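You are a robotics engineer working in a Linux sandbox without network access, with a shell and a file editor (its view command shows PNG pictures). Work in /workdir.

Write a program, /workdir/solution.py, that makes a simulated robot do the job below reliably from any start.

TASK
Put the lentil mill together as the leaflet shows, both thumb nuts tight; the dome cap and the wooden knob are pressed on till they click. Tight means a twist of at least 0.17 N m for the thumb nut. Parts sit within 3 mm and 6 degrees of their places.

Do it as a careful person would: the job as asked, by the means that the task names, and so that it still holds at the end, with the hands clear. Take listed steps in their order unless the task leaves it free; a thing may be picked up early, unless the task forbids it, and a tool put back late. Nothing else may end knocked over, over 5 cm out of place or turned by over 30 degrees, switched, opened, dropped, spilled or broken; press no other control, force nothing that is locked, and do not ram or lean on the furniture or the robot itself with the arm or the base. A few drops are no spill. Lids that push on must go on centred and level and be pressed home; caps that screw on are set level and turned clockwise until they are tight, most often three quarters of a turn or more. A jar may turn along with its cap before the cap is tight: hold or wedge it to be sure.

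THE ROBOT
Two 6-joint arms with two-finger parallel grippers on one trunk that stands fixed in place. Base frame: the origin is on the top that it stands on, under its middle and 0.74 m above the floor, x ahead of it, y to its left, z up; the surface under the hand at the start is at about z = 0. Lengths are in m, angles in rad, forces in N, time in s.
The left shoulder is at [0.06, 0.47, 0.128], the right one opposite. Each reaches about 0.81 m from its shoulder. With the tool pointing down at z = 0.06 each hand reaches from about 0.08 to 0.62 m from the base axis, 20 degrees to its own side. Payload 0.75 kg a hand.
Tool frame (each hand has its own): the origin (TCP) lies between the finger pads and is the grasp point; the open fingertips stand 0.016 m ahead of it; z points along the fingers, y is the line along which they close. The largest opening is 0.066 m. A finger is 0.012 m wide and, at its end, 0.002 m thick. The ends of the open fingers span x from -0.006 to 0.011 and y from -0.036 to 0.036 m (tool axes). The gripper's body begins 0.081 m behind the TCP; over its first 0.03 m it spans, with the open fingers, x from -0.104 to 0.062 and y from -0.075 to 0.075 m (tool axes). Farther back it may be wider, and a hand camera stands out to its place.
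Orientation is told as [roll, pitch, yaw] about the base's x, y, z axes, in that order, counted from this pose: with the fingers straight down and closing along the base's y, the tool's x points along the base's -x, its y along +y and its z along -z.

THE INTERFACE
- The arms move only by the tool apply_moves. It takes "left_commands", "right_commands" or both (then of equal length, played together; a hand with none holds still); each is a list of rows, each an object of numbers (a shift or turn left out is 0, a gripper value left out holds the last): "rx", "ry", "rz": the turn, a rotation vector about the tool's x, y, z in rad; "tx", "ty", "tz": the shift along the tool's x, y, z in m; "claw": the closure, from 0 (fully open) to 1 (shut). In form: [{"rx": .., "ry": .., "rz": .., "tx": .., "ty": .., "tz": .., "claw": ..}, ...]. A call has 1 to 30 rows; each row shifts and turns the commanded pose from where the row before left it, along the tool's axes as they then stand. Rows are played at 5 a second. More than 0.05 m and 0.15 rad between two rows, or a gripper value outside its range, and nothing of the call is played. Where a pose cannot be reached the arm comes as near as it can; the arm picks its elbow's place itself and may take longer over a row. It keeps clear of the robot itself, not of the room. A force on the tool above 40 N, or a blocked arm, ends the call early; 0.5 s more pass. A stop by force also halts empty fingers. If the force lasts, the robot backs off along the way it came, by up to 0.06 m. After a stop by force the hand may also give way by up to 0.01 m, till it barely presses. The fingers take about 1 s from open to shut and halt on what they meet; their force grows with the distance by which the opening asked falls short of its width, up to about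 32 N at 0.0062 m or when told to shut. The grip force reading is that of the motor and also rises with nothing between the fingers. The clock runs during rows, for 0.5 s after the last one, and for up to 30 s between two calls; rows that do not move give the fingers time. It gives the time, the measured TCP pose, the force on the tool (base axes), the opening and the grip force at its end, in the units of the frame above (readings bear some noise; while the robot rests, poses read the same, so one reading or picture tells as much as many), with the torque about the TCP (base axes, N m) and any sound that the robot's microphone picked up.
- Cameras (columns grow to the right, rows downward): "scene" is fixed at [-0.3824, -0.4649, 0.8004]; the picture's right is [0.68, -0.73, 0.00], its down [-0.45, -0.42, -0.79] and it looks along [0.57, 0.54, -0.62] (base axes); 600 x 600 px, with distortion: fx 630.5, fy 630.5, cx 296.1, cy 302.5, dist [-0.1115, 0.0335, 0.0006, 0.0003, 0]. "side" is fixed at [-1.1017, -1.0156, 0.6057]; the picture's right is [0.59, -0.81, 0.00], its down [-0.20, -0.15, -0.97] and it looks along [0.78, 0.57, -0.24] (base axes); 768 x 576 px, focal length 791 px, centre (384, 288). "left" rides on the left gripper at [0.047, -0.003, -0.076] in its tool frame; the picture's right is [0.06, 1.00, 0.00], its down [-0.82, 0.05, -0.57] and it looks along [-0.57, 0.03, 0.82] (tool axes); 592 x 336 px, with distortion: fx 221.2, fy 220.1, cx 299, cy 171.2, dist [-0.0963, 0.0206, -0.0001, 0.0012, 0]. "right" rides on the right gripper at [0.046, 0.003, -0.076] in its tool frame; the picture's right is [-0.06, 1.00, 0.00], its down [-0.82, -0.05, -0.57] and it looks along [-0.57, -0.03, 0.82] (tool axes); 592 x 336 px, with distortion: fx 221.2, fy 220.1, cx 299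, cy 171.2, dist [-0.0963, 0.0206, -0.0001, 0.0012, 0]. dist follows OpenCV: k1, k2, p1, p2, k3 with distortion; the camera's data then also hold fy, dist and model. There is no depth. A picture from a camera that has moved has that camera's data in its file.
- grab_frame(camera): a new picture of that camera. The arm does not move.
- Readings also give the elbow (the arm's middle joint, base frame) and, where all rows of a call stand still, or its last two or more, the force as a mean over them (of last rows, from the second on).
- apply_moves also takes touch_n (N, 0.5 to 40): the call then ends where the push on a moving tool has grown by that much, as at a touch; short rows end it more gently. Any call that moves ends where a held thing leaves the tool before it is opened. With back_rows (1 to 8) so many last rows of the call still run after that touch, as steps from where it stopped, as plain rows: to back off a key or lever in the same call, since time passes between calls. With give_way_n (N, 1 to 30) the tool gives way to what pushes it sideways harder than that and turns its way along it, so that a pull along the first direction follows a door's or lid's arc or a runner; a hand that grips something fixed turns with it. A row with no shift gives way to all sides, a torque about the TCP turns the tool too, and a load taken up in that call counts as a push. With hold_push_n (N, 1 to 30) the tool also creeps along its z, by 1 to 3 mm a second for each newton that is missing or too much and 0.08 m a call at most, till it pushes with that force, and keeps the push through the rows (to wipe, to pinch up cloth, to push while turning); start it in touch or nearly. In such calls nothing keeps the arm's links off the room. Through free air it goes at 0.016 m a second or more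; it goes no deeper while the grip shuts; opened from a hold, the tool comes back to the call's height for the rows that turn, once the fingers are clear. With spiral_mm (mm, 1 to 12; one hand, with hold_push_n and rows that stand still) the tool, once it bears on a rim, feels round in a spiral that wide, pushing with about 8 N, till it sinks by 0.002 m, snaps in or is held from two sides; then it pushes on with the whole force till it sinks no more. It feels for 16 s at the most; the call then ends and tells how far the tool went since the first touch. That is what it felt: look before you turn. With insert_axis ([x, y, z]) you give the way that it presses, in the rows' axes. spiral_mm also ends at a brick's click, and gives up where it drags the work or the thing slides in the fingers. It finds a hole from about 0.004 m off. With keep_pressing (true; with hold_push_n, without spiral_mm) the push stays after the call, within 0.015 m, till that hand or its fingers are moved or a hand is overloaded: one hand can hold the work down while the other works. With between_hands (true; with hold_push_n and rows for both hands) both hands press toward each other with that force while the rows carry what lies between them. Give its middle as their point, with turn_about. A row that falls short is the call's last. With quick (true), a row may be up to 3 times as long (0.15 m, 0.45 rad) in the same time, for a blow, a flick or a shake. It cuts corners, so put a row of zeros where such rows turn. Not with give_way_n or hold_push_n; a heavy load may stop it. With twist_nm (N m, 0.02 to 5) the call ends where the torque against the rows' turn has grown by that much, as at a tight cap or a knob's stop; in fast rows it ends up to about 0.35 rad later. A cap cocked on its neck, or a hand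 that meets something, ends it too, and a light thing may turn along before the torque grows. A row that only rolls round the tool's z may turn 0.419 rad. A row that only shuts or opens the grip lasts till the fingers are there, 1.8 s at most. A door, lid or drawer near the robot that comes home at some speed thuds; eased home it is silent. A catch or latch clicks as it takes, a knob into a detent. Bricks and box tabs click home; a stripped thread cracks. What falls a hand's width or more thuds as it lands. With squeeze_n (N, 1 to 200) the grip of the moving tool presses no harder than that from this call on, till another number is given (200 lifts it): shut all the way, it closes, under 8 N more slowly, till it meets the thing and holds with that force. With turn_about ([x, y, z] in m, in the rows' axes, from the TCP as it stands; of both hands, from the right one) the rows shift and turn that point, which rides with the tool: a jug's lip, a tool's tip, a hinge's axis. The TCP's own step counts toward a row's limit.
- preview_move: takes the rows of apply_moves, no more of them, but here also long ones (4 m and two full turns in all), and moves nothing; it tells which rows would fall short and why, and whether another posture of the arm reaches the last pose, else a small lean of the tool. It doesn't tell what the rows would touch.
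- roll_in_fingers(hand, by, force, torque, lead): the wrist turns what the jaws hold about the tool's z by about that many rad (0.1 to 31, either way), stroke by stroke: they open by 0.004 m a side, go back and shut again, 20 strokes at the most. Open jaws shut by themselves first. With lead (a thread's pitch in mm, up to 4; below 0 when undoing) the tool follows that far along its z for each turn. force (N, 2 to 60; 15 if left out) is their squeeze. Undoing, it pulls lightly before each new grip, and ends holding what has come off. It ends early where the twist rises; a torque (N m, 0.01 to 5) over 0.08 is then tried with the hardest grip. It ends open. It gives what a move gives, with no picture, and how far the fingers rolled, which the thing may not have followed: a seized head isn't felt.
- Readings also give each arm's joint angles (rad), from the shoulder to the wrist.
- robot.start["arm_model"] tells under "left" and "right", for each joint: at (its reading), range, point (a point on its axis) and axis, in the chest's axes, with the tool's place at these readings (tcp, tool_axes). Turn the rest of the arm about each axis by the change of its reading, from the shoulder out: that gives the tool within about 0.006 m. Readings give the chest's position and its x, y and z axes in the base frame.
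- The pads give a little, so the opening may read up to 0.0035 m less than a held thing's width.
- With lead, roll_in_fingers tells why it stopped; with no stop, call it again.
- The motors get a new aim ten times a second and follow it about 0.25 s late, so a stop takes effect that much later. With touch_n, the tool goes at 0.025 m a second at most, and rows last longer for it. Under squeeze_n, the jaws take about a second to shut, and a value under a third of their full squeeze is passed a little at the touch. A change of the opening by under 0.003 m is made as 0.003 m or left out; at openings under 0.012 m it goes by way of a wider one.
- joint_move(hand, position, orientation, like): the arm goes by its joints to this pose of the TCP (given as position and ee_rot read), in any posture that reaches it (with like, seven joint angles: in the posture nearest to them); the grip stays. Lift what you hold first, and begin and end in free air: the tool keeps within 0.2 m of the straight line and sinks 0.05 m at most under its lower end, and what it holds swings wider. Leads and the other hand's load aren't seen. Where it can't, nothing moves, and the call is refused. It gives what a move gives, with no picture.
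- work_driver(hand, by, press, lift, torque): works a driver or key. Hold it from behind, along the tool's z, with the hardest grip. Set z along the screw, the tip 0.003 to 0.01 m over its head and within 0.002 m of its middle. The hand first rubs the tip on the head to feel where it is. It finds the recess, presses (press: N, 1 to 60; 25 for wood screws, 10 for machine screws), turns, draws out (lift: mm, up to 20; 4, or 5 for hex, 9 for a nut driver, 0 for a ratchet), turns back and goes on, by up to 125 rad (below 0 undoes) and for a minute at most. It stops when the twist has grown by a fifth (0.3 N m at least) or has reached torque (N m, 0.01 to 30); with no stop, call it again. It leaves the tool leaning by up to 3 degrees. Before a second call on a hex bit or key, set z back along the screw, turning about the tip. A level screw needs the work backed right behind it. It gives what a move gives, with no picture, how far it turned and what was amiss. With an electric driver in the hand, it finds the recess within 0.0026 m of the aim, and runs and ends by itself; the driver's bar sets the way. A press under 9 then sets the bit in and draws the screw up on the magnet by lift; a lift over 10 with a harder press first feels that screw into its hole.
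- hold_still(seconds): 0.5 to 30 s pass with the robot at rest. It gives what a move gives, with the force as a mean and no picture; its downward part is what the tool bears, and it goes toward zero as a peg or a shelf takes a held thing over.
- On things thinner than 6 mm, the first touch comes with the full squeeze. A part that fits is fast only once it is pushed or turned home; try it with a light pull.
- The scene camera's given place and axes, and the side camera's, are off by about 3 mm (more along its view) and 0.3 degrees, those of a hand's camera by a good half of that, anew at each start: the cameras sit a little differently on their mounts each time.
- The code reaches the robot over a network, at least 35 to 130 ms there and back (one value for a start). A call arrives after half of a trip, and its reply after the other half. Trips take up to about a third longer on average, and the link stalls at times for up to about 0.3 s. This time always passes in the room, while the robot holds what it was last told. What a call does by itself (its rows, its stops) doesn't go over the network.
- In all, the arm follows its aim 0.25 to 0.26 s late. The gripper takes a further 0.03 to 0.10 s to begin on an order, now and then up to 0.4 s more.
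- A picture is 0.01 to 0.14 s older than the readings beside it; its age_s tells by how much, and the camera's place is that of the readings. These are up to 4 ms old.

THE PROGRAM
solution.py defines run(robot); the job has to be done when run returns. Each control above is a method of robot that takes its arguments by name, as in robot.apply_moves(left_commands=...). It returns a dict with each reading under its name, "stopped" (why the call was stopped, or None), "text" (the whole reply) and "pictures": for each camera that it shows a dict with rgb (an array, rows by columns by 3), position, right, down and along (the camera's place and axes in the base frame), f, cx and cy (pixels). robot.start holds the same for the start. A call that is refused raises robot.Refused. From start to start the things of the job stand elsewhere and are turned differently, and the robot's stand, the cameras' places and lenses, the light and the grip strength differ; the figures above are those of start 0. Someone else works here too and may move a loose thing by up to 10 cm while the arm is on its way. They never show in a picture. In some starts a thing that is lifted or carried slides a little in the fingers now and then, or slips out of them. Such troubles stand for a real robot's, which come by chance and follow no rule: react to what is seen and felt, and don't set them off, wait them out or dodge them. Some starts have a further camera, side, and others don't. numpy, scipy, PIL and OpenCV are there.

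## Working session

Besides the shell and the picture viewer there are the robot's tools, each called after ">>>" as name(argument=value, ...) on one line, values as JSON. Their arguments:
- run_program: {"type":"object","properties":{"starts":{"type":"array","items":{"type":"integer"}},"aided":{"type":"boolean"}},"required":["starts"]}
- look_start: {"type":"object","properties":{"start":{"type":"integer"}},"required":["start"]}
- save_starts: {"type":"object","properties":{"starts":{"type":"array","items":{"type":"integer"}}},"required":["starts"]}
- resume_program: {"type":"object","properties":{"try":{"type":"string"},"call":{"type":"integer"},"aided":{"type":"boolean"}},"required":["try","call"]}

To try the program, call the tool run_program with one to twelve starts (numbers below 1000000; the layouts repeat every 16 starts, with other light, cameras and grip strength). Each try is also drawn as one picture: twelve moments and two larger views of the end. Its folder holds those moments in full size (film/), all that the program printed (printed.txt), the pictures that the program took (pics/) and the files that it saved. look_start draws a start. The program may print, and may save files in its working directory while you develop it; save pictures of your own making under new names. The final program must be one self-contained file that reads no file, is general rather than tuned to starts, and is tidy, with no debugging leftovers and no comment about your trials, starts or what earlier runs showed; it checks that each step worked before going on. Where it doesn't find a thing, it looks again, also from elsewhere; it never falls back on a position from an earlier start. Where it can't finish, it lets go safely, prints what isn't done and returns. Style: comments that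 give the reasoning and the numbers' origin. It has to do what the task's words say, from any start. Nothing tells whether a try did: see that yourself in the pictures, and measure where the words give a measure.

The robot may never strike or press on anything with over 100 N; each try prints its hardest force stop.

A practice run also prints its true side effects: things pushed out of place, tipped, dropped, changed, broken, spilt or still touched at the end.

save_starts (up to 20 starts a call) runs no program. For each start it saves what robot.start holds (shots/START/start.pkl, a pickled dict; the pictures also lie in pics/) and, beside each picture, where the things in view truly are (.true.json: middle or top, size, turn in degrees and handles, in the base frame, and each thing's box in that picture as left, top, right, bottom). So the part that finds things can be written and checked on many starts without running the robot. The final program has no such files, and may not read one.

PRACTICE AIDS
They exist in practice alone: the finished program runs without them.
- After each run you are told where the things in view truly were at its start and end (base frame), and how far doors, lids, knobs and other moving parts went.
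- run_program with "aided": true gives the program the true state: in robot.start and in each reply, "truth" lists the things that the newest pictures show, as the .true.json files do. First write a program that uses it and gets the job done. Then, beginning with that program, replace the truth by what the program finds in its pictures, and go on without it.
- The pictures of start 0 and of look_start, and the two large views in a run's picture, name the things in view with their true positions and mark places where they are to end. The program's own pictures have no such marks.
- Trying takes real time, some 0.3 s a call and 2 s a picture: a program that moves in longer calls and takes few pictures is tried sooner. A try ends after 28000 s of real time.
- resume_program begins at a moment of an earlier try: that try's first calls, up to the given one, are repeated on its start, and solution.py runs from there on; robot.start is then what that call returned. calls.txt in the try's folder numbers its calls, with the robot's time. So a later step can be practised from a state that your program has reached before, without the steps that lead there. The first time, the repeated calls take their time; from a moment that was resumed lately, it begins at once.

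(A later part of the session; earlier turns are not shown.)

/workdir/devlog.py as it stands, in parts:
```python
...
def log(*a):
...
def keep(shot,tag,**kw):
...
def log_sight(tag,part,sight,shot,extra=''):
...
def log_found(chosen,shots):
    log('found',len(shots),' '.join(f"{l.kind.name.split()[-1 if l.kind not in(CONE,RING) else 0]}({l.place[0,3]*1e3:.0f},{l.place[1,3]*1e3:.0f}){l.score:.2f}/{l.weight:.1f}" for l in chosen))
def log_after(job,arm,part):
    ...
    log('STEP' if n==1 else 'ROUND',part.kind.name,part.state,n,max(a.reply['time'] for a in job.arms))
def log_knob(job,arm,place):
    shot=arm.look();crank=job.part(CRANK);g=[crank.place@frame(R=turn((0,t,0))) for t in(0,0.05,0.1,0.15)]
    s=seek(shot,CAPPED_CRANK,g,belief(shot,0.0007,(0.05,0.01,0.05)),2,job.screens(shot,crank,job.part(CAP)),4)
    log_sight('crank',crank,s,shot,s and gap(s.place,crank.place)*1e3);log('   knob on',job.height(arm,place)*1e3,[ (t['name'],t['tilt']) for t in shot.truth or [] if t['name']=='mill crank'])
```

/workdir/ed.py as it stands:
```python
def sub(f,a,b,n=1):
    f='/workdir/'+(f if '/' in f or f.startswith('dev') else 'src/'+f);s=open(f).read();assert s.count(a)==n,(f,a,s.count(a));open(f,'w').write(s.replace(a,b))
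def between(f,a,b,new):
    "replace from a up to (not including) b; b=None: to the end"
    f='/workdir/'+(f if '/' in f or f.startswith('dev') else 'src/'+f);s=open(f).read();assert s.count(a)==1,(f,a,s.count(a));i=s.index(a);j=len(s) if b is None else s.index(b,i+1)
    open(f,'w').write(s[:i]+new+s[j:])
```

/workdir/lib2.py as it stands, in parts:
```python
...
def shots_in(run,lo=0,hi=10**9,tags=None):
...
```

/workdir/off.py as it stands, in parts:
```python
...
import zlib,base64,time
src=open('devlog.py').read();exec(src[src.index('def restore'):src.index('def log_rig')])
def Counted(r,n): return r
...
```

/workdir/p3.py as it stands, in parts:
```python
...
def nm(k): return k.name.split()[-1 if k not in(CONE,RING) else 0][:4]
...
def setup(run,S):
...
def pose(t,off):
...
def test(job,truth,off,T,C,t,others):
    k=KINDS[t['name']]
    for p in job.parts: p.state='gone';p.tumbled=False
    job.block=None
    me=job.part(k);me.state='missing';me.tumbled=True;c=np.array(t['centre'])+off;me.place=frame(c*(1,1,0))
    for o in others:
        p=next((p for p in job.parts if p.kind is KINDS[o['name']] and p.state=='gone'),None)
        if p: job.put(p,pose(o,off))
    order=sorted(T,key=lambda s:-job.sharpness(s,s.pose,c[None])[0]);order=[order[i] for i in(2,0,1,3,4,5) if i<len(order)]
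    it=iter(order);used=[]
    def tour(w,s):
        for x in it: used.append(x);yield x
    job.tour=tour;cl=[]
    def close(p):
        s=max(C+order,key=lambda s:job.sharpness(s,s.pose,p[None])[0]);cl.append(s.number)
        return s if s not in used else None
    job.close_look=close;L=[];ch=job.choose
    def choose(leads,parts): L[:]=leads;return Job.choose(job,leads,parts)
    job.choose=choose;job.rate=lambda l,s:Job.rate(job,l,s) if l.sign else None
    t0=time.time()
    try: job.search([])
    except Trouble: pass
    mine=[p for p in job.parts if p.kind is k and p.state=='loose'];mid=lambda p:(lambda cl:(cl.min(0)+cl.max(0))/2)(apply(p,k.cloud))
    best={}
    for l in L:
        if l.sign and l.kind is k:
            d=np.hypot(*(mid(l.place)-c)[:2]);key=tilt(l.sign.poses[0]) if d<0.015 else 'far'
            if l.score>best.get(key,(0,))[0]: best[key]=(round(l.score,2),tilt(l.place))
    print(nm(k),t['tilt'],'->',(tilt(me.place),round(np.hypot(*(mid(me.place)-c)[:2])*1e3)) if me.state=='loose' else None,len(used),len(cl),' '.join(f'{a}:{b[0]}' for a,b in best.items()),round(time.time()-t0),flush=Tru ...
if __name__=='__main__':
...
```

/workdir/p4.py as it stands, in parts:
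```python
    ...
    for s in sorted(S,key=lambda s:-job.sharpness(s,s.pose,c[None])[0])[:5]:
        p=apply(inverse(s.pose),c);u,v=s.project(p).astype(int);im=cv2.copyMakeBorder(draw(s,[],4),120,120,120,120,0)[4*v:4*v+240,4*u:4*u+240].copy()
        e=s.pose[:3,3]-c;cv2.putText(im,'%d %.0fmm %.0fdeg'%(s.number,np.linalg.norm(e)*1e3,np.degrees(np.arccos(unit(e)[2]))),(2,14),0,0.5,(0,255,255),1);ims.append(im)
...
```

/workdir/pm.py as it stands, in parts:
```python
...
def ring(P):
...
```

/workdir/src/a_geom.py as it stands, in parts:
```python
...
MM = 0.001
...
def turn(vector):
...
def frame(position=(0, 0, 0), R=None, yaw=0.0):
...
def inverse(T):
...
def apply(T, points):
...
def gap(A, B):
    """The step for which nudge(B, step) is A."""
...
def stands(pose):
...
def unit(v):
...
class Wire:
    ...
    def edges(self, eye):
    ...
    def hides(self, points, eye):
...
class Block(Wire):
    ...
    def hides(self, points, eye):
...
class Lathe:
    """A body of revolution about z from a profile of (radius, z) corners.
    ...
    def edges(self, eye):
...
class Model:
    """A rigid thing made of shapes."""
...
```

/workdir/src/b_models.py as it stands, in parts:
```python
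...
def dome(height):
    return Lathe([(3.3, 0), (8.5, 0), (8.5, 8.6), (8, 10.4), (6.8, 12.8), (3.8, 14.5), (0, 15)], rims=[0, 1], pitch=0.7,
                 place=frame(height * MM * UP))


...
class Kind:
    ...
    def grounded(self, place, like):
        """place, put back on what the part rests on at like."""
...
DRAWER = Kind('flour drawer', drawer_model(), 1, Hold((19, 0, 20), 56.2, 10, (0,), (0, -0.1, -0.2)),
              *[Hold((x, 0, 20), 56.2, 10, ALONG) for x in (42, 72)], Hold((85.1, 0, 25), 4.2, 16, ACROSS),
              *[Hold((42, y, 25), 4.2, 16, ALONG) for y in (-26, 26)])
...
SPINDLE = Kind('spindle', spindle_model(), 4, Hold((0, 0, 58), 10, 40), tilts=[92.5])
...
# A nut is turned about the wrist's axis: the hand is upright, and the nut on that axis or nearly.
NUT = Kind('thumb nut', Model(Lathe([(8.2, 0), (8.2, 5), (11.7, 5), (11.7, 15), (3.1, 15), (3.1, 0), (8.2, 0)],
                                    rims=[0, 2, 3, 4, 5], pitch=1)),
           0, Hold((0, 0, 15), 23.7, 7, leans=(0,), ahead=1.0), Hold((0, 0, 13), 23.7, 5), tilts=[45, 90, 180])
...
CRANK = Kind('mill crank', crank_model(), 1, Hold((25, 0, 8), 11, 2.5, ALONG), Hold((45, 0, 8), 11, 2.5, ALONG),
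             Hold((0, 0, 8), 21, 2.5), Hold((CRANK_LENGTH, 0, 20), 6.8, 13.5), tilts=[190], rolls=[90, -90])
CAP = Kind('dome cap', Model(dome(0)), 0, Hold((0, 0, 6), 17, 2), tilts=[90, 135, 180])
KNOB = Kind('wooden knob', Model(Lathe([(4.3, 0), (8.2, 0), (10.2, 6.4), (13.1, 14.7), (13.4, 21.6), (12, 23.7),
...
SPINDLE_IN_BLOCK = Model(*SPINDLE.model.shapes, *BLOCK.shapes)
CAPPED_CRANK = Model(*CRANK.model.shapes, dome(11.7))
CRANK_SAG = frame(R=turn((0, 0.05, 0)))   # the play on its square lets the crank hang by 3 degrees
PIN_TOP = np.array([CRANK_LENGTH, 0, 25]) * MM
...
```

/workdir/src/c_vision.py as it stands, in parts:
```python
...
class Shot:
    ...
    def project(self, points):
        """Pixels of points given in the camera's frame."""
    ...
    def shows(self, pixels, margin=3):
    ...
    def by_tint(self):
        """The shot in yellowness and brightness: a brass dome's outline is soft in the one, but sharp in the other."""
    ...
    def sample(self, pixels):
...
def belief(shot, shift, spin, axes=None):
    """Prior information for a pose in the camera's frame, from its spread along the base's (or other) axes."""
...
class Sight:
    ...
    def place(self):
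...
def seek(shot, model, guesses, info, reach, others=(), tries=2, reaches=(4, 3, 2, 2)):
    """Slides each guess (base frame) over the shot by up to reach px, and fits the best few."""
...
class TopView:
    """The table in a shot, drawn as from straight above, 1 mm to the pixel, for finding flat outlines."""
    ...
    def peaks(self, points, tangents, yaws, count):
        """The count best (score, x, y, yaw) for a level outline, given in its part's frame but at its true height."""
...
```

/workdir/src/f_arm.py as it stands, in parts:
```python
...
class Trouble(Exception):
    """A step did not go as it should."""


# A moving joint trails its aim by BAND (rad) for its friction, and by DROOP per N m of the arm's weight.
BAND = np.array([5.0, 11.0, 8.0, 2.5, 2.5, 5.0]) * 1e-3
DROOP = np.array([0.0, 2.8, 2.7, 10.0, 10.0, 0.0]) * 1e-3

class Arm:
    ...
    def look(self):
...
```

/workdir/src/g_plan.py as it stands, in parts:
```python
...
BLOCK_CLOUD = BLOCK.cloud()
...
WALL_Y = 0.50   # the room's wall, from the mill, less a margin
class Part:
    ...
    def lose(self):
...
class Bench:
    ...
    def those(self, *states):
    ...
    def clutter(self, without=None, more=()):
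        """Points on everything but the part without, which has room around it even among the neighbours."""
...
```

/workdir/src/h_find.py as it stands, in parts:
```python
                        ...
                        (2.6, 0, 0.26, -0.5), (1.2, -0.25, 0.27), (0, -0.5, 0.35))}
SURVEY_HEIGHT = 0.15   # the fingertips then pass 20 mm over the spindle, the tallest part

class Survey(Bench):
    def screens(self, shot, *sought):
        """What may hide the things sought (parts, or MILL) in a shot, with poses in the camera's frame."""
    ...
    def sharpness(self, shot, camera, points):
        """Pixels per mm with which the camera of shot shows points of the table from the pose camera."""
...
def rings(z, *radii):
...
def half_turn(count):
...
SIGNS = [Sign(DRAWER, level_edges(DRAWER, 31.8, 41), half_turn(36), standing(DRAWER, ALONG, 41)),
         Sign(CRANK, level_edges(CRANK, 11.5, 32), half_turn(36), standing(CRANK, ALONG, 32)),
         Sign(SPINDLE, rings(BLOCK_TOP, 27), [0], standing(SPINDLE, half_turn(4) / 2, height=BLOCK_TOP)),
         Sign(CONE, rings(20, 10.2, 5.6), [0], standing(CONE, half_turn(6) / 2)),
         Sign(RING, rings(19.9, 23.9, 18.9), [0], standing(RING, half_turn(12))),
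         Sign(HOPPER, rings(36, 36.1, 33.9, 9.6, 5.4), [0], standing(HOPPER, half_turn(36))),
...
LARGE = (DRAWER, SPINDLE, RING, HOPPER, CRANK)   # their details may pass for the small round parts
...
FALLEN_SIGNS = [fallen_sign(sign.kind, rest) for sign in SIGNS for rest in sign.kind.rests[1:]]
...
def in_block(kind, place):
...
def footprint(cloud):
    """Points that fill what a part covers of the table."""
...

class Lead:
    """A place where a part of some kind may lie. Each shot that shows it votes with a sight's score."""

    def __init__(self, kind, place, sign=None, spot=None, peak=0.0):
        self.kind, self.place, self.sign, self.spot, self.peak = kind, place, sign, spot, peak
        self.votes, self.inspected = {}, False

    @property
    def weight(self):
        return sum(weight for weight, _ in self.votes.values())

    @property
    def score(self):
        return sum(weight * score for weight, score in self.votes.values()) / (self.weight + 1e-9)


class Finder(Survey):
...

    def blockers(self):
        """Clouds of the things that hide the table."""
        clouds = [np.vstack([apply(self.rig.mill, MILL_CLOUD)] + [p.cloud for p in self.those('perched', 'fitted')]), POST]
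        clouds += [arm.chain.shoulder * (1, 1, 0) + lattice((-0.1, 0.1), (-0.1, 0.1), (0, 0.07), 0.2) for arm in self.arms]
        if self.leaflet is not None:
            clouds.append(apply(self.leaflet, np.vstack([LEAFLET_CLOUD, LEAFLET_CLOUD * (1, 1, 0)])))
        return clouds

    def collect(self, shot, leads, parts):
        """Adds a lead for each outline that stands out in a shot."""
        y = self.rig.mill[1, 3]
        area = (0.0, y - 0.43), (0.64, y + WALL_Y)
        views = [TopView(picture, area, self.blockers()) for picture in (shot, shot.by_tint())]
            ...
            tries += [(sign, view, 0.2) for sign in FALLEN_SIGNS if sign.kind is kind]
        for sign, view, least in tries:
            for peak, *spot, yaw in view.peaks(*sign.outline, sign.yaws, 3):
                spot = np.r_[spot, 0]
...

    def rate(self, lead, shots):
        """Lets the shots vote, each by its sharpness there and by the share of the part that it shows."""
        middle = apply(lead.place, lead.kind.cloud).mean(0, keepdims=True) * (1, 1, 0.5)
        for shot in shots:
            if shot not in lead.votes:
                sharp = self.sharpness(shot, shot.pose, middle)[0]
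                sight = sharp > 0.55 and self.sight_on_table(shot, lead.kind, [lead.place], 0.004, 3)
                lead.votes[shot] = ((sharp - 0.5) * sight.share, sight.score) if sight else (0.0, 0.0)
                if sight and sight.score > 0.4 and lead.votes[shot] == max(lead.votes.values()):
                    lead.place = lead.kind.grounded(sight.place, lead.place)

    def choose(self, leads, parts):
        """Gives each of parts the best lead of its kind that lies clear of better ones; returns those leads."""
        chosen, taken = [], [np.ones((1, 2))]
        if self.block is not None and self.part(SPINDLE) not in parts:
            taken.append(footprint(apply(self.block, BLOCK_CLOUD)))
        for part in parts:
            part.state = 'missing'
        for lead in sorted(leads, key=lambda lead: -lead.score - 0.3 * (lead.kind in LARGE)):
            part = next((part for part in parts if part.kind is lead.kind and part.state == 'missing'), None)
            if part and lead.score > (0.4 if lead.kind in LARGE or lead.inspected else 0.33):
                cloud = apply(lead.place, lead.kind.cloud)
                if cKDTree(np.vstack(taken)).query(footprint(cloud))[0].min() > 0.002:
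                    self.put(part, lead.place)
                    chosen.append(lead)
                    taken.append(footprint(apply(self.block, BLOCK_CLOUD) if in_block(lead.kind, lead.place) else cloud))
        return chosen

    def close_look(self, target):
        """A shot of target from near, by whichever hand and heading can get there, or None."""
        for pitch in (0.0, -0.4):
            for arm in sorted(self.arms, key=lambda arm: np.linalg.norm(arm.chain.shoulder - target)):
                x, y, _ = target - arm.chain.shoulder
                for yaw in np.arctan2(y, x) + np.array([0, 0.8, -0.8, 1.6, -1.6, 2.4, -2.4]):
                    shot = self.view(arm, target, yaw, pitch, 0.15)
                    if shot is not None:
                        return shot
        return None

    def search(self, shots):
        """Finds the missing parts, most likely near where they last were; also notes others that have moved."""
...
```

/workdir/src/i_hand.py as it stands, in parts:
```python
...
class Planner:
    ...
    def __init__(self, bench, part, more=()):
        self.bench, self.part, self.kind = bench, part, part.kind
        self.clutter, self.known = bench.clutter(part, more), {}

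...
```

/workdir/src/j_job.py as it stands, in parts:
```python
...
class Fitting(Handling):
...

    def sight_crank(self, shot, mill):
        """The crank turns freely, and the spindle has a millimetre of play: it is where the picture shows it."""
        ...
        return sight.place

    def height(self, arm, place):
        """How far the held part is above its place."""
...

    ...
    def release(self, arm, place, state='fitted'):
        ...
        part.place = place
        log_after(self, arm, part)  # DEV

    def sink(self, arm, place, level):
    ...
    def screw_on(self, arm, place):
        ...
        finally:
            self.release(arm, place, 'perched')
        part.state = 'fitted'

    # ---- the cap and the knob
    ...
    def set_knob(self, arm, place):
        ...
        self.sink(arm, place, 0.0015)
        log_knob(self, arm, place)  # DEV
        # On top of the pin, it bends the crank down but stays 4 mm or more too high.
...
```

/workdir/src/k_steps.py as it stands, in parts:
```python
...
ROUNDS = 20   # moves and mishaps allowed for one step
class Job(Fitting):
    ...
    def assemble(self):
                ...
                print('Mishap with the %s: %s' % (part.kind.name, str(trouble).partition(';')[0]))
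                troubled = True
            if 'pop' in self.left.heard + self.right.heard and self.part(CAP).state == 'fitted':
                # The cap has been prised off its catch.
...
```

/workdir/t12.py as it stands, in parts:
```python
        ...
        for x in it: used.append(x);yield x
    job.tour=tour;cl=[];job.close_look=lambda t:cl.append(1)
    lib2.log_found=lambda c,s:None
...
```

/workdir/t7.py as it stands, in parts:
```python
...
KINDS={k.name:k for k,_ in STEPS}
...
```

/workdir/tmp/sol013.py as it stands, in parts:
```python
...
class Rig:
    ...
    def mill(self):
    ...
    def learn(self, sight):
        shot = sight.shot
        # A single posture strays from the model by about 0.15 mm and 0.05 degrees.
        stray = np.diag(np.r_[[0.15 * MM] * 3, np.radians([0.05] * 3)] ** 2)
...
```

View /workdir/tmp/a.png

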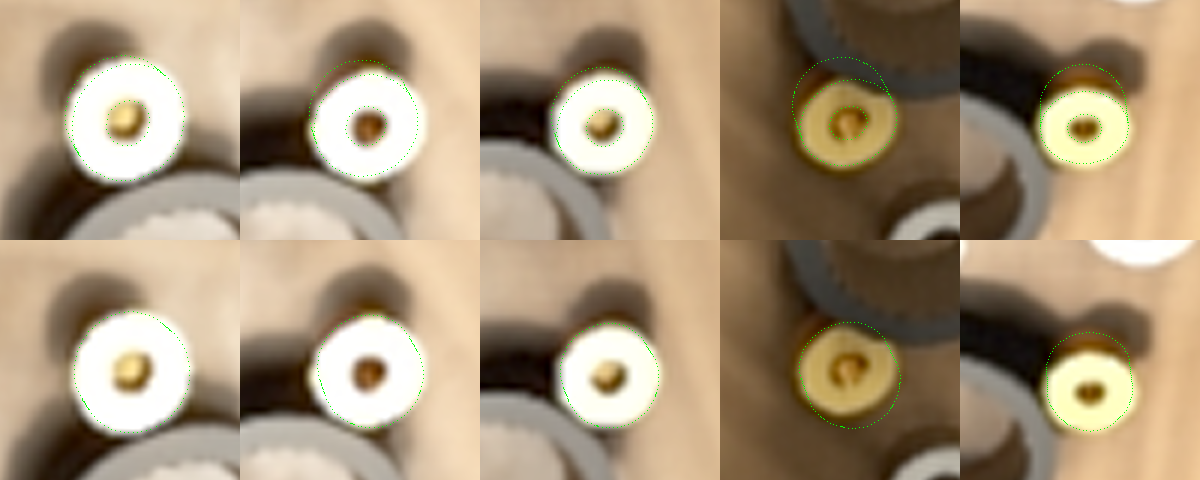

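```bash
cd /workdir && export OPENBLAS_NUM_THREADS=1 && python3 - <<'E'
from ed import *
sub('b_models.py',"""Model(Lathe([(8.2, 0), (8.2, 5), (11.7, 5), (11.7, 15), (3.1, 15), (3.1, 0), (8.2, 0)],
                                    rims=[0, 2, 3, 4, 5], pitch=1)),""","""Model(Lathe([(3.6, 0), (6.8, 0), (6.8, 5), (11.7, 5), (11.7, 15), (3.1, 15), (3.6, 0)],
                                    rims=range(6), pitch=1)),""")
sub('b_models.py',"Lathe([(3.3, 0), (8.5, 0), (8.5, 8.6)","Lathe([(3, 0), (8.6, 0), (8.5, 8.6)")
sub('b_models.py',"tilts=[90, 135, 180])","tilts=[90, 180])")
sub('g_plan.py','''    @property
    def cloud(self):
        return apply(self.place, self.kind.cloud)
''','''    @property
    def cloud(self):
        return apply(self.place, self.kind.cloud)
''')
between('h_find.py',"class Lead:","    def blockers(self):",'''def shows_hole(sight):
    """Whether the middle of the cap's underside is darker than the face around it; on the dome it is brighter."""
    shot = sight.shot
    middle, face = (shot.sample(shot.project(apply(sight.pose, rings(0, r)[0]))[None]).mean() for r in (1.2, 5.8))
    return middle < 0.9 * face


class Lead:
    """A place where a part of some kind may lie. Each shot that shows it votes: a weight, a score, a count of edges."""

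    def __init__(self, kind, place, sign=None, spot=None, peak=0.0):
        self.kind, self.place, self.sign, self.spot, self.peak = kind, place, sign, spot, peak
        self.votes = {}

    @property
    def middle(self):
        return apply(self.place, self.kind.cloud.mean(0))

    @property
    def weight(self):
        return sum(weight for weight, _, _ in self.votes.values())

    @property
    def score(self):
        return sum(weight * score for weight, score, _ in self.votes.values()) / (self.weight + 1e-9)

    @property
    def evidence(self):
        """A wrong rest may score as well as the right one, but it accounts for fewer edges."""
        return sum(weight * (score - 0.25) * count for weight, score, count in self.votes.values())

    def looks(self, targets):
        """How many of the close looks were at this place."""
        return sum(np.linalg.norm(target - self.middle) < 0.025 for target in targets)

    def outdone(self, leads):
        return self.sign and any(other.kind is self.kind and np.linalg.norm(other.middle - self.middle) < 0.015
                                 and other.evidence > self.evidence for other in leads)


class Finder(Survey):

    def put(self, part, place):
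        part.place, part.state = place, 'loose'
        part.tumbled |= not stands(place)
        if in_block(part.kind, place):
            self.block = place

    def sight_on_table(self, shot, kind, guesses, spread, reach):
        """Fits a part that lies on the table, within reach px of one of guesses."""
        model = SPINDLE_IN_BLOCK if in_block(kind, guesses[0]) else kind.model
        # How a fallen part lies is known only roughly, and the height of its origin changes with that.
        tilt, height = (0.004, 0.0012) if abs(guesses[0][2, 2]) > 0.99 else (0.04, 0.0015)
        sight = seek(shot.by_tint() if kind is CAP else shot, model, guesses,
                     belief(shot, (spread, spread, height), (tilt, tilt, 0.2)), reach, self.screens(shot), min(4, len(guesses)))
        if sight and kind is CAP and guesses[0][2, 2] < -0.9 and not shows_hole(shot, sight.pose):
            sight.score /= 2
        return sight

''')
sub('h_find.py',"""def shows_hole(sight):""","""def shows_hole(shot, pose):""")
sub('h_find.py',"""    shot = sight.shot
    middle, face = (shot.sample(shot.project(apply(sight.pose, rings""","""    middle, face = (shot.sample(shot.project(apply(pose, rings""")
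between('h_find.py',"    def collect(self, shot, leads, parts):","        for sign, view, least in tries:",'''    def collect(self, shot, leads, kinds, fallen, known):
        """Adds a lead for each outline of one of kinds that stands out in a shot; those in fallen may lie anyhow."""
        y = self.rig.mill[1, 3]
        area = (0.0, y - 0.43), (0.64, y + WALL_Y)
        views = [TopView(picture, area, self.blockers()) for picture in (shot, shot.by_tint())]
        # Wood grain scores up to 0.3 on a long outline, and 0.44 on a small ring.
        tries = [(sign, views[sign.kind is CAP], 0.32 if sign.kind in (DRAWER, CRANK) else 0.42) for sign in SIGNS
                 if sign.kind in kinds]
        for kind in fallen:
            # A fallen part's outline changes with the line of sight: it only stands out with the known parts blanked.
            view = TopView(shot.by_tint() if kind is CAP else shot, area, self.blockers() + known)
            tries += [(sign, view, 0.2) for sign in FALLEN_SIGNS if sign.kind is kind]
''')
between('h_find.py',"    def rate(self, lead, shots):",None,'''    def rate(self, lead, shots):
        """Lets the shots vote, each by its sharpness there and by the share of the part that it shows."""
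        for shot in shots:
            if shot not in lead.votes:
                sharp = self.sharpness(shot, shot.pose, lead.middle[None] * (1, 1, 0.5))[0]
                sight = sharp > 0.55 and self.sight_on_table(shot, lead.kind, [lead.place], 0.004, 3)
                lead.votes[shot] = ((sharp - 0.5) * sight.share, sight.score, sight.count) if sight else (0.0, 0.0, 0)
                if sight and sight.score > 0.4 and lead.votes[shot] == max(lead.votes.values()):
                    lead.place = lead.kind.grounded(sight.place, lead.place)

    def choose(self, leads, parts, targets):
        """Gives each of parts the best lead of its kind that lies clear of better ones; returns those leads."""
        chosen, taken = [], [np.ones((1, 2))]
        if self.block is not None and self.part(SPINDLE) not in parts:
            taken.append(footprint(apply(self.block, BLOCK_CLOUD)))
        for part in parts:
            part.state = 'missing'
        leads = [lead for lead in leads if lead.score > (0.4 if lead.kind in LARGE or lead.looks(targets) else 0.33)]
        for lead in sorted(leads, key=lambda lead: -lead.score - 0.3 * (lead.kind in LARGE)):
            part = next((part for part in parts if part.kind is lead.kind and part.state == 'missing'), None)
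            cloud = apply(lead.place, lead.kind.cloud)
            if part and not lead.outdone(leads) and cKDTree(np.vstack(taken)).query(footprint(cloud))[0].min() > MM:
                self.put(part, lead.place)
                chosen.append(lead)
                taken.append(footprint(apply(self.block, BLOCK_CLOUD) if in_block(lead.kind, lead.place) else cloud))
        return chosen

    def close_look(self, target, earlier):
        """A shot of target from near, by whichever hand can get there, or None; each time from another side."""
        for pitch in (-0.4, 0.0):
            for arm in sorted(self.arms, key=lambda arm: np.linalg.norm(arm.chain.shoulder - target)):
                x, y, _ = target - arm.chain.shoulder
                for yaw in np.arctan2(y, x) + 1.9 * earlier + np.array([0, 0.5, -0.5, 1.1, -1.1, 2.4, -2.4]):
                    shot = self.view(arm, target, yaw, pitch, 0.15)
                    if shot is not None:
                        return shot
        return None

    def search(self, shots):
        """Finds the missing parts, most likely near where they last were; also notes others that have moved."""
        parts, shots, targets = self.those('missing', 'loose'), list(shots), []
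        kinds, known = {part.kind for part in parts}, [part.cloud for part in self.those('loose')]
        fallen = {part.kind for part in self.those('missing') if part.tumbled}
        lasts = [part.place[:2, 3] for part in self.those('missing') if part.place is not None]
        leads = [Lead(part.kind, part.place) for part in self.those('loose')]
        for lead in leads:
            lead.votes[None] = (0.4, 0.7, 0)   # as from one good shot
        for shot in shots:
            self.collect(shot, leads, kinds, fallen, known)

        def weights_of(cells):
            nearness = [np.exp(-(np.linalg.norm(cells[:, :2] - last, axis=1) / 0.09) ** 2) for last in lasts]
            return sum(nearness, np.full(len(cells), 0.01))

        def doubtful(lead):
            needed = 2 if lead.sign and lead.kind in fallen else lead.score < 0.5 or lead.weight < 0.3
            return lead.looks(targets) < needed

        tour = self.tour(weights_of, tuple(shots))
        for _ in range(SEARCH_SHOTS):
            for lead in leads:
                self.rate(lead, shots)
            chosen = self.choose(leads, parts, targets)
            doubts = [lead for lead in chosen if doubtful(lead)]
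            log('   search', len(shots), [p.kind.name for p in self.those('missing')], [(d.kind.name, int(d.score * 100), int(d.weight * 100), int(d.place[2, 2] * 100)) for d in doubts])  # DEV
            if len(chosen) < len(parts):
                shot = next(tour, None)
            elif doubts:
                shot = self.close_look(doubts[0].middle, doubts[0].looks(targets))
                targets.append(doubts[0].middle)
            else:
                log_found(chosen, shots)  # DEV
                return
            if shot is not None:
                keep(shot, 'tour')  # DEV
                shots.append(shot)
                self.collect(shot, leads, kinds, fallen, known)
        for part in self.those('missing'):
            part.lose()
        if self.those('missing'):
            raise NotFound('the %s is not to be found' % self.those('missing')[0].kind.name)
''')
sub('h_find.py',"SURVEY_HEIGHT = 0.15 ","SEARCH_SHOTS = 30      # some 12 cover the whole table\nSURVEY_HEIGHT = 0.15 ")
sub('f_arm.py','''    """A step did not go as it should."""
''','''    """A step did not go as it should."""


class NotFound(Trouble):
    """A whole search was in vain."""
''')
sub('k_steps.py',"""                troubled = True
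""","""                rounds[part] += ROUNDS // 3 * isinstance(trouble, NotFound)
                troubled = True
""")
# nuts are alike: a mishap of one counts for the kind
sub('i_hand.py',"self.clutter, self.known = bench.clutter(part, more), {}","self.clutter, self.known = bench.clutter(part, more), {}")
between('j_job.py',"    def sight_crank(self, shot, mill):","    def height(self",'''    def sight_crank(self, shot, mill, bends=(0.0,)):
        """The crank turns freely, and the spindle has a millimetre of play: it is where the picture shows it."""
        crank = self.part(CRANK)
        guesses = [mill @ crank.seat @ frame(yaw=t) @ CRANK_SAG @ frame(R=turn((0, bend, 0)))
                   for t in np.linspace(-0.3, 0.3, 13) for bend in bends]
        sight = seek(shot, CAPPED_CRANK, guesses, belief(shot, (0.001, 0.001, 0.0007), (0.01, 0.01, 0.1)), 3,
                     self.screens(shot, crank, self.part(CAP)), 3 * len(bends))
        log_sight('crank', crank, sight, shot, sight and gap(sight.place, mill @ crank.seat @ CRANK_SAG) * 1e3)  # DEV
        if not sight or sight.score < 0.35:
            raise Trouble('the crank is not made out')
        crank.place = sight.place
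        return sight.place

''')
between('j_job.py',"        log_knob(self, arm, place)  # DEV","        self.release(arm, place, 'perched')\n\n    def pinch",'''        # Were it on top of the pin, it would have bent the crank down.
        pin = apply(self.sight_crank(arm.look(), self.rig.mill, (0, 0.05, 0.1, 0.15, 0.2)), PIN_TOP)
        log('   knob on', self.height(arm, place) * 1e3, (pin[2] - (arm.pose @ arm.grip)[2, 3]) * 1e3)  # DEV
        if (arm.pose @ arm.grip)[2, 3] > pin[2] - 0.006:
            raise Trouble('the knob does not go onto its pin')
''')
sub('j_job.py',"        log_after(self, arm, part)  # DEV\n","")
s=open('devlog.py').read();open('devlog.py','w').write(s[:s.index('def log_knob')])
sub('devlog.py',"{l.score:.2f}/{l.weight:.1f}","{l.score:.2f}/{l.weight:.1f}{'' if stands(l.place) else '^%.0f'%np.degrees(np.arccos(l.place[2,2].clip(-1,1)))}")
E
sed -i 's/def close(p):/def close(p,n):/; s/s=max(C+order,key=lambda s:job.sharpness(s,s.pose,p\[None\])\[0\]);cl.append(s.number)/s=sorted(C+order,key=lambda s:-job.sharpness(s,s.pose,p[None])[0])[n];cl.append(s.number)/; s/def choose(leads,parts): L\[:\]=leads;return Job.choose(job,leads,parts)/def choose(leads,parts,t): L[:]=leads;return Job.choose(job,leads,parts,t)/' p3.py
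python3 - <<'E'
from ed import *
sub('./p3.py',"    best={}\n","    best={}\n    if mine: me=min(mine,key=lambda p:np.hypot(*(mid(p.place)-c)[:2]))\n")
sub('./p3.py',"if l.score>best.get(key,(0,))[0]: best[key]=(round(l.score,2),tilt(l.place))","if l.evidence>best.get(key,(0,0))[1]: best[key]=(round(l.score,2),round(l.evidence))")
sub('./p3.py',"f'{a}:{b[0]}'","f'{a}:{b[0]}/{b[1]}'")
sub('./t12.py',"lambda t:cl.append(1)","lambda t,n:cl.append(1)")
E
(python3 p3.py 022_start65 022_start41 > tmp/o1 2>&1 &  python3 p3.py 022_start38 022_start42 > tmp/o2 2>&1; wait); cat tmp/o1 tmp/o2 | grep -v "^spin\|^ring\|^cone" | cut -c1-200
```

```text
022_start65 16 1
coll 0 -> (0, 0) 6 0 0:0.66/102 far:0.39/27 15
cran 0 -> (0, 0) 2 4 0:0.63/124 170:0.48/72 90:0.28/13 32
nut 43 -> (43, 2) 6 0 far:0.68/61 45:0.73/66 90:0.36/15 0:0.38/17 180:0.28/6 18
nut 0 -> (0, 1) 6 3 0:0.66/87 far:0.59/37 45:0.52/66 180:0.33/30 90:0.3/16 21
cap 180 -> None 6 1 0:0.58/60 far:0.4/30 90:0.61/72 180:0.59/100 18
knob 180 -> (180, 1) 6 0 far:0.37/21 0:0.35/21 71:0.42/30 88:0.41/27 127:0.39/22 180:0.65/78 22
022_start41 16 1
coll 0 -> (0, 0) 1 4 0:0.81/120 far:0.6/71 11
cran 169 -> (169, 2) 1 2 0:0.46/53 170:0.59/84 far:0.33/9 16
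nut 0 -> (0, 0) 1 2 0:0.74/65 45:0.37/10 far:0.36/5 180:0.36/23 6
nut 0 -> (0, 1) 1 3 0:0.73/86 far:0.45/31 45:0.44/42 90:0.34/21 180:0.4/41 10
cap 0 -> (0, 1) 1 4 0:0.63/56 far:0.54/39 90:0.58/55 9
knob 180 -> (180, 0) 1 4 far:0.52/59 0:0.34/20 71:0.39/28 88:0.44/39 127:0.42/33 180:0.69/104 16
022_start38 16 1
coll 90 -> (90, 1) 2 3 far:0.46/25 90:0.75/81 9
cran 0 -> None 6 0 0:0.57/74 far:0.36/22 170:0.45/44 90:0.29/10 34
nut 0 -> (0, 1) 1 5 0:0.71/68 far:0.76/61 45:0.48/36 90:0.32/17 180:0.36/25 12
nut 180 -> (180, 1) 1 4 0:0.76/79 far:0.69/42 45:0.55/44 90:0.41/33 180:0.67/99 13
cap 0 -> (0, 1) 1 2 far:0.64/16 0:0.69/42 90:0.51/34 7
knob 71 -> (74, 2) 1 3 far:0.57/18 71:0.75/75 88:0.67/57 127:0.45/38 180:0.3/11 12
022_start42 16 1
coll 0 -> (0, 3) 1 4 0:0.75/101 far:0.59/45 90:0.28/6 12
cran 0 -> (0, 4) 2 2 far:0.44/36 90:0.37/26 0:0.64/83 170:0.49/48 17
nut 0 -> (0, 2) 1 6 far:0.72/70 0:0.66/86 45:0.58/69 90:0.32/23 180:0.32/21 16
nut 0 -> (0, 2) 1 3 0:0.7/73 far:0.65/41 45:0.57/56 180:0.34/23 8
cap 0 -> (0, 2) 1 3 0:0.71/68 far:0.47/24 90:0.55/48 9
knob 0 -> (0, 3) 1 4 0:0.64/66 71:0.38/20 88:0.36/18 far:0.58/31 127:0.37/19 14
```

```bash
cd /workdir && export OPENBLAS_NUM_THREADS=1 && python3 - <<'E'
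from ed import *
sub('h_find.py',"""            if part and not lead.outdone(leads) and cKDTree(np.vstack(taken)).query(footprint(cloud))[0].min() > MM:""","""            overlap = np.mean(cKDTree(np.vstack(taken)).query(footprint(cloud))[0] < 0.002)
            if part and overlap < 0.2 and not lead.outdone(leads):""")
E
(python3 p3.py 022_start65  > tmp/o1 2>&1 &  python3 p3.py 022_start38 > tmp/o2 2>&1; wait); cat tmp/o1 tmp/o2 | cut -c1-200; cat sim.py | cut -c1-250 | head -50
```

```text
022_start65 16 1
spin 0 -> None 6 0  21
cone 0 -> (0, 0) 2 2 0:0.79/60 111:0.4/17 180:0.39/15 90:0.47/20 far:0.59/4 8
ring 0 -> (0, 0) 1 3 0:0.67/153 180:0.39/49 8
coll 0 -> (0, 0) 1 3 0:0.65/89 far:0.38/26 10
cran 0 -> (0, 0) 1 4 0:0.63/124 170:0.48/72 90:0.28/13 29
nut 43 -> (43, 2) 1 3 far:0.67/50 45:0.72/62 90:0.37/15 0:0.39/16 180:0.28/6 10
nut 0 -> (0, 1) 1 2 0:0.66/69 far:0.53/13 45:0.53/56 180:0.32/19 90:0.27/1 7
cap 180 -> (180, 1) 1 4 0:0.58/44 far:0.35/15 90:0.4/22 180:0.57/67 10
knob 180 -> (180, 1) 1 2 far:0.33/14 0:0.33/12 71:0.39/20 88:0.38/17 127:0.36/17 180:0.66/60 9
022_start38 16 1
spin 0 -> (0, 1) 3 3 far:0.31/29 0:0.68/258 13
cone 0 -> (0, 2) 1 2 0:0.79/60 90:0.4/15 111:0.38/13 far:0.33/11 180:0.37/13 8
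ring 0 -> (0, 1) 1 3 0:0.72/125 180:0.3/15 far:0.44/14 8
coll 90 -> (90, 1) 1 3 far:0.46/25 90:0.76/81 9
cran 0 -> (0, 2) 1 2 0:0.57/74 170:0.45/44 90:0.29/10 far:0.27/7 15
nut 0 -> (0, 1) 1 5 0:0.71/68 far:0.76/61 45:0.48/36 90:0.32/17 180:0.36/25 11
nut 180 -> (180, 1) 1 4 0:0.76/79 far:0.69/42 45:0.55/44 90:0.41/33 180:0.67/99 12
cap 0 -> (0, 1) 1 2 far:0.64/16 0:0.69/42 90:0.51/34 6
knob 71 -> (74, 2) 1 3 far:0.57/18 71:0.75/75 88:0.67/57 127:0.45/38 180:0.3/11 11
# kinematic stand-in for the robot: checks the planner offline on the saved layouts
import os,sys,pickle,json,glob,time
os.makedirs('/workdir/tmp/sim',exist_ok=True);os.chdir('/workdir/tmp/sim')
exec(compile(open('/workdir/solution.py').read(),'solution.py','exec'))
def truth_of(n):
    out=[]
    for f in glob.glob(f'/workdir/shots/{n}/pics/*.true.json'):
        t=json.load(open(f));out+=t if isinstance(t,list) else t['things']
    return out
def make(n):
    st=pickle.load(open(f'/workdir/shots/{n}/start.pkl','rb'))
    class Rb: start=st
    job=Job(Rb);sc=Shot(st['pictures']['scene'])
    s=seek(sc,MILL,[frame((0.35,0.1,0),yaw=y) for y in(-0.07,0,0.07)],belief(sc,(1,1,1e-4),(1e-4,1e-4,0.2)),80)
    job.rig.mill_guess=upright(s.place,0.0);from_truth(job,truth_of(n));return job
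if __name__=='__main__':
  for n in eval(sys.argv[1]):
    job=make(n);out=[];t0=time.time()
    job.make_way=lambda a:None
    def take(arm,part,grip): out.append(f'<{arm.side[0]}{np.degrees(Rotation.from_matrix(grip[:3,:3]@HAND_DOWN).as_euler("xyz")[1]):.0f}');arm.held=part
    def set_down(arm,place): arm.held.place=place;arm.held=None;out.append(f'{place[0,3]*1e3:.0f},{place[1,3]*1e3:.0f}>')
    job.take,job.set_down=take,set_down
    for f in('slide_in','screw_on','press_on','slide_on'):
        def fit(arm,seat): p=arm.held;p.place,p.state,arm.held=job.rig.mill@seat,'fitted',None;out[-1]+='|'
        setattr(job,f,fit)
    def log(*a):
        if a[0] in('  plan','  shift'): out.append(f'{a[1] if a[0]=="  plan" else a[2]:.1f}')
    for kind,seat in STEPS:
        out.append(kind.name.split()[kind in(CONE,RING) and 0 or -1][:4])
        ps=[p for p in job.parts if p.kind is kind and p.state=='loose']
        if not ps: out.append('?');continue
        try: job.step(kind,seat)
        except Trouble: p=min(ps,key=lambda p: np.linalg.norm(p.place[:3, 3] - job.left.chain.shoulder));out.append('FAIL(%d,%d)'%tuple(p.place[:2,3]*1e3));p.place,p.state=job.rig.mill@seat,'fitted'
    print(n,f'{time.time()-t0:.0f}s',' '.join(out),flush=True)
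```

```bash
cd /workdir && export OPENBLAS_NUM_THREADS=1 && cat > p8.py <<'E'
from p3 import *
for run in sys.argv[1:]:
    S=list(shots_in(run,tags=('droptour','dropclose')).values());job,truth,off=setup(run,S)
    for t in truth:
        k=KINDS[t['name']];c=np.array(t['centre'])+off
        if k is not SPINDLE and t['tilt']<20: continue
        known=[apply(pose(o,off),KINDS[o['name']].cloud) for o in truth if o is not t];out=[]
        for s in sorted(S,key=lambda s:-job.sharpness(s,s.pose,c[None]*(1,1,0.2))[0])[:8]:
            L=[];job.collect(s,L,set(),{k},known)
            hit=[l for l in L if np.hypot(*(l.middle-c)[:2])<0.012 and abs(tilt(l.place)-t['tilt'])<20]
            out.append('%.2f:%s'%(job.sharpness(s,s.pose,c[None]*(1,1,0.2))[0],'%d'%(100*max(l.peak for l in hit)) if hit else '-'))
        print(run[-2:],nm(k),t['tilt'],' '.join(out),flush=True)
E
(python3 p8.py 022_start65 022_start41 > tmp/o1 2>&1 &  python3 p8.py 022_start38 022_start42 > tmp/o2 2>&1; wait); cat tmp/o1 tmp/o2 | cut -c1-200
```

```text
65 spin 0 0.95:- 0.94:- 0.89:- 0.86:- 0.78:- 0.69:- 0.47:- 0.42:-
65 nut 43 0.91:44 0.79:69 0.60:- 0.55:45 0.00:- 0.00:- 0.00:- 0.00:-
65 cap 180 0.93:46 0.89:46 0.83:59 0.82:56 0.75:54 0.71:39 0.59:35 0.53:-
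65 knob 180 0.82:36 0.77:41 0.72:31 0.69:39 0.67:41 0.62:30 0.40:- 0.31:-
41 spin 0 0.95:- 0.86:42 0.84:- 0.75:- 0.72:- 0.61:40 0.60:34 0.54:30
41 cran 169 0.88:49 0.76:54 0.68:36 0.66:54 0.53:29 0.52:29 0.46:- 0.37:-
41 knob 180 0.84:36 0.80:34 0.79:42 0.74:38 0.64:37 0.61:32 0.61:49 0.56:-
38 spin 0 0.98:- 0.89:32 0.88:- 0.85:39 0.75:- 0.51:- 0.44:38 0.00:-
38 coll 90 0.98:38 0.95:44 0.82:44 0.79:45 0.79:49 0.67:48 0.58:48 0.54:59
38 nut 180 0.90:62 0.89:60 0.75:55 0.71:56 0.63:53 0.61:47 0.44:- 0.40:-
38 knob 71 0.95:75 0.94:56 0.64:69 0.60:49 0.49:64 0.46:- 0.36:- 0.33:-
42 spin 0 0.90:35 0.87:46 0.84:- 0.83:- 0.73:- 0.61:39 0.54:- 0.48:-
```

```bash
cd /workdir && export OPENBLAS_NUM_THREADS=1 && cat > p9.py <<'E'
from p3 import *
def slant(rho,top):
    rest=SPINDLE.rests[0];eye=np.array([-rho,0,0.226]);e=apply(inverse(rest),eye)
    P,T=SPINDLE.model.edges(e);keep=(np.linalg.norm(T,axis=1)>0.5)&~SPINDLE.model.hides(P,e)&(P[:,2]<top)
    P,T=apply(rest,P[keep]),T[keep]
    f=lambda P:eye+(P-eye)*((eye[2]-0.015)/(eye[2]-P[:,2:]))
    return f(P),unit(f(P+1e-4*T)-f(P))
for run in sys.argv[1:]:
    S=list(shots_in(run,tags=('droptour','dropclose')).values());job,truth,off=setup(run,S)
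    t=[t for t in truth if t['name']=='spindle'][0];c=np.array(t['centre'])+off
    known=[apply(pose(o,off),KINDS[o['name']].cloud) for o in truth if o is not t];out=[[],[],[]]
    for s in sorted(S,key=lambda s:-job.sharpness(s,s.pose,c[None]*(1,1,0.2))[0])[:7]:
        y=job.rig.mill[1,3];v=TopView(s,((0.0,y-0.43),(0.64,y+WALL_Y)),job.blockers()+known)
        def rank(pk):
            pk=sorted(pk,reverse=True);h=[i for i,p in enumerate(pk) if np.hypot(p[1]-c[0],p[2]-c[1])<0.006]
            return '%d:%d'%(h[0],pk[h[0]][0]*100) if h else '-'
        out[0].append('%.0f>'%(np.hypot(*(s.pose[:3,3]-c)[:2])*1e3)+rank(v.peaks(*rings(22,8),[0],12)))
        for i,top in((1,0.03),(2,0.05)): out[i].append(rank([p for r in(0.03,0.07,0.12,0.18) for p in v.peaks(*slant(r,top),2*half_turn(24),3)]))
    print(run[-2:],' | '.join(' '.join(o) for o in out),flush=True)
E
(python3 p9.py 022_start65 022_start41 > tmp/o1 2>&1 &  python3 p9.py 022_start38 022_start42 > tmp/o2 2>&1; wait); cat tmp/o1 tmp/o2 | cut -c1-250
```

```text
65 65>- 69>- 54>- 110>4:24 141>9:21 182>3:28 293>- | - - - - - 4:42 - | - - - - - 6:39 -
41 63>- 108>0:42 128>- 155>- 165>7:24 214>- 219>1:34 | - - - - - - - | - - - - - - -
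38 59>6:24 93>2:32 121>4:37 114>1:36 152>- 265>- 315>4:27 | - 5:36 - - - - 0:51 | - 4:38 - 10:34 - - 2:47
42 92>- 105>0:46 133>8:24 119>- 164>- 214>- 251>- | - 3:39 - - - - - | - 7:31 - 6:48 - - -
```

```bash
cd /workdir && export OPENBLAS_NUM_THREADS=1 && sed -i 's/draw(s,\[\],4),120,120,120,120,0)\[4\*v:4\*v+240,4\*u:4\*u+240\]/draw(s,[],K),120,120,120,120,0)[K*v:K*v+240,K*u:K*u+240]/; s/^ims=\[\]/ims=[];K=int(sys.argv.pop(1))/' p4.py && python3 p4.py 1 65:spindle:0 41:spindle:0 42:spindle:0
```

```text
(no output)
```

View /workdir/tmp/a.png

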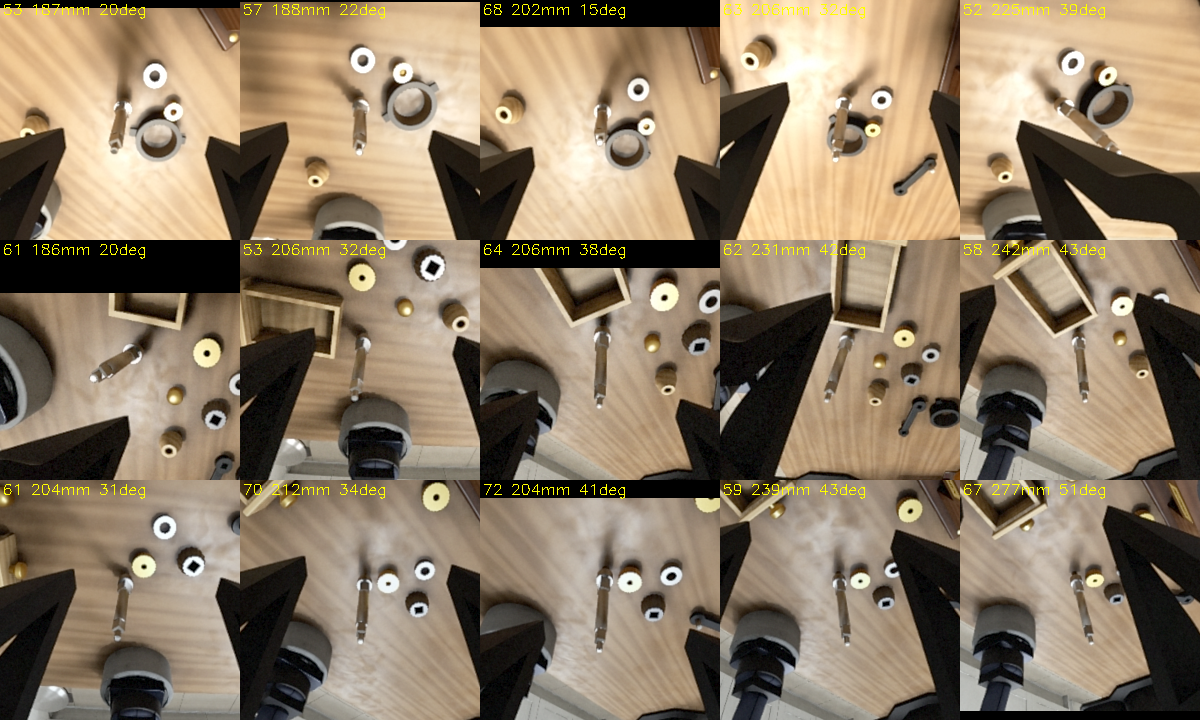

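```bash
cd /workdir && export OPENBLAS_NUM_THREADS=1 && cat > p9.py <<'E'
from p3 import *
rest=SPINDLE.rests[0];e=apply(inverse(rest),(-0.12,0,0.226))
P,T=SPINDLE.model.edges(e);keep=(np.linalg.norm(T,axis=1)>0.5)&~SPINDLE.model.hides(P,e)
P,T=apply(rest,P[keep]),T[keep];print(len(P))
def lean_scores(v,P,T):
    h,w=v.field.shape[:2];origin=complex(*(v.eye[:2]-v.corner))/MM
    cells=np.arange(w)+1j*np.arange(h)[:,None]-origin;bearing=cells/(np.abs(cells)+1e-9);scores=0
    for (x,y,z),t in zip(P,T):
        at=(origin+(cells+bearing*complex(x,y)/MM)*(v.eye[2]-v.LEVEL)/(v.eye[2]-z)).astype(np.complex64)
        f=cv2.remap(v.field,at.real.copy(),at.imag.copy(),cv2.INTER_LINEAR)
        d=(bearing*complex(t[0]+t[2],t[1]))**2
        scores=scores-(f[...,0]*d.real+f[...,1]*d.imag)/len(P)
    return scores.astype(np.float32)
for run in sys.argv[1:]:
    S=list(shots_in(run,tags=('droptour','dropclose')).values());job,truth,off=setup(run,S)
    t=[t for t in truth if t['name']=='spindle'][0];c=np.array(t['centre'])+off
    known=[apply(pose(o,off),KINDS[o['name']].cloud) for o in truth if o is not t];out=[[],[],[]]
    for s in sorted(S,key=lambda s:-job.sharpness(s,s.pose,c[None]*(1,1,0.2))[0])[:7]:
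        y=job.rig.mill[1,3];v=TopView(s,((0.0,y-0.43),(0.64,y+WALL_Y)),job.blockers()+known)
        def rank(best):
            pk=[]
            for _ in range(6):
                _,sc,_,(u,w)=cv2.minMaxLoc(best);pk.append((sc,*(v.corner+np.array([u,w])*MM)));cv2.circle(best,(u,w),12,0,-1)
            h=[i for i,p in enumerate(pk) if np.hypot(p[1]-c[0],p[2]-c[1])<0.006]
            return '%d:%d'%(h[0],pk[h[0]][0]*100) if h else '-'
        t0=time.time();out[0].append(rank(lean_scores(v,P[::2],T[::2])));dt=time.time()-t0
        k=P[:,2]<0.088;out[1].append(rank(lean_scores(v,P[k][::2],T[k][::2])))
        k=P[:,2]<0.05;out[2].append(rank(lean_scores(v,P[k][::2],T[k][::2])))
    print(run[-2:],' | '.join(' '.join(o) for o in out),round(dt,2),flush=True)
E
(python3 p9.py 022_start65 022_start41 > tmp/o1 2>&1 &  python3 p9.py 022_start38 022_start42 > tmp/o2 2>&1; wait); cat tmp/o1 tmp/o2 | cut -c1-250
```

```text
354
65 - 0:36 1:28 2:11 1:29 5:12 - | - - 1:40 5:12 1:28 3:19 - | 3:25 - 1:37 3:16 - 1:24 - 0.51
41 1:37 0:32 0:42 0:36 0:43 1:20 0:18 | 0:45 0:38 1:41 1:37 1:44 1:31 0:28 | 0:38 1:29 - 5:32 - 1:33 0:36 0.48
354
38 2:29 0:25 1:40 0:36 0:34 - - | 1:36 0:35 2:40 0:39 - - 3:14 | 4:24 0:31 - 2:29 1:36 - 4:19 0.67
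42 3:16 0:34 0:47 1:43 1:43 - - | 1:25 0:38 1:45 1:44 2:43 4:25 - | 2:24 2:29 - 4:33 - - - 0.41
```

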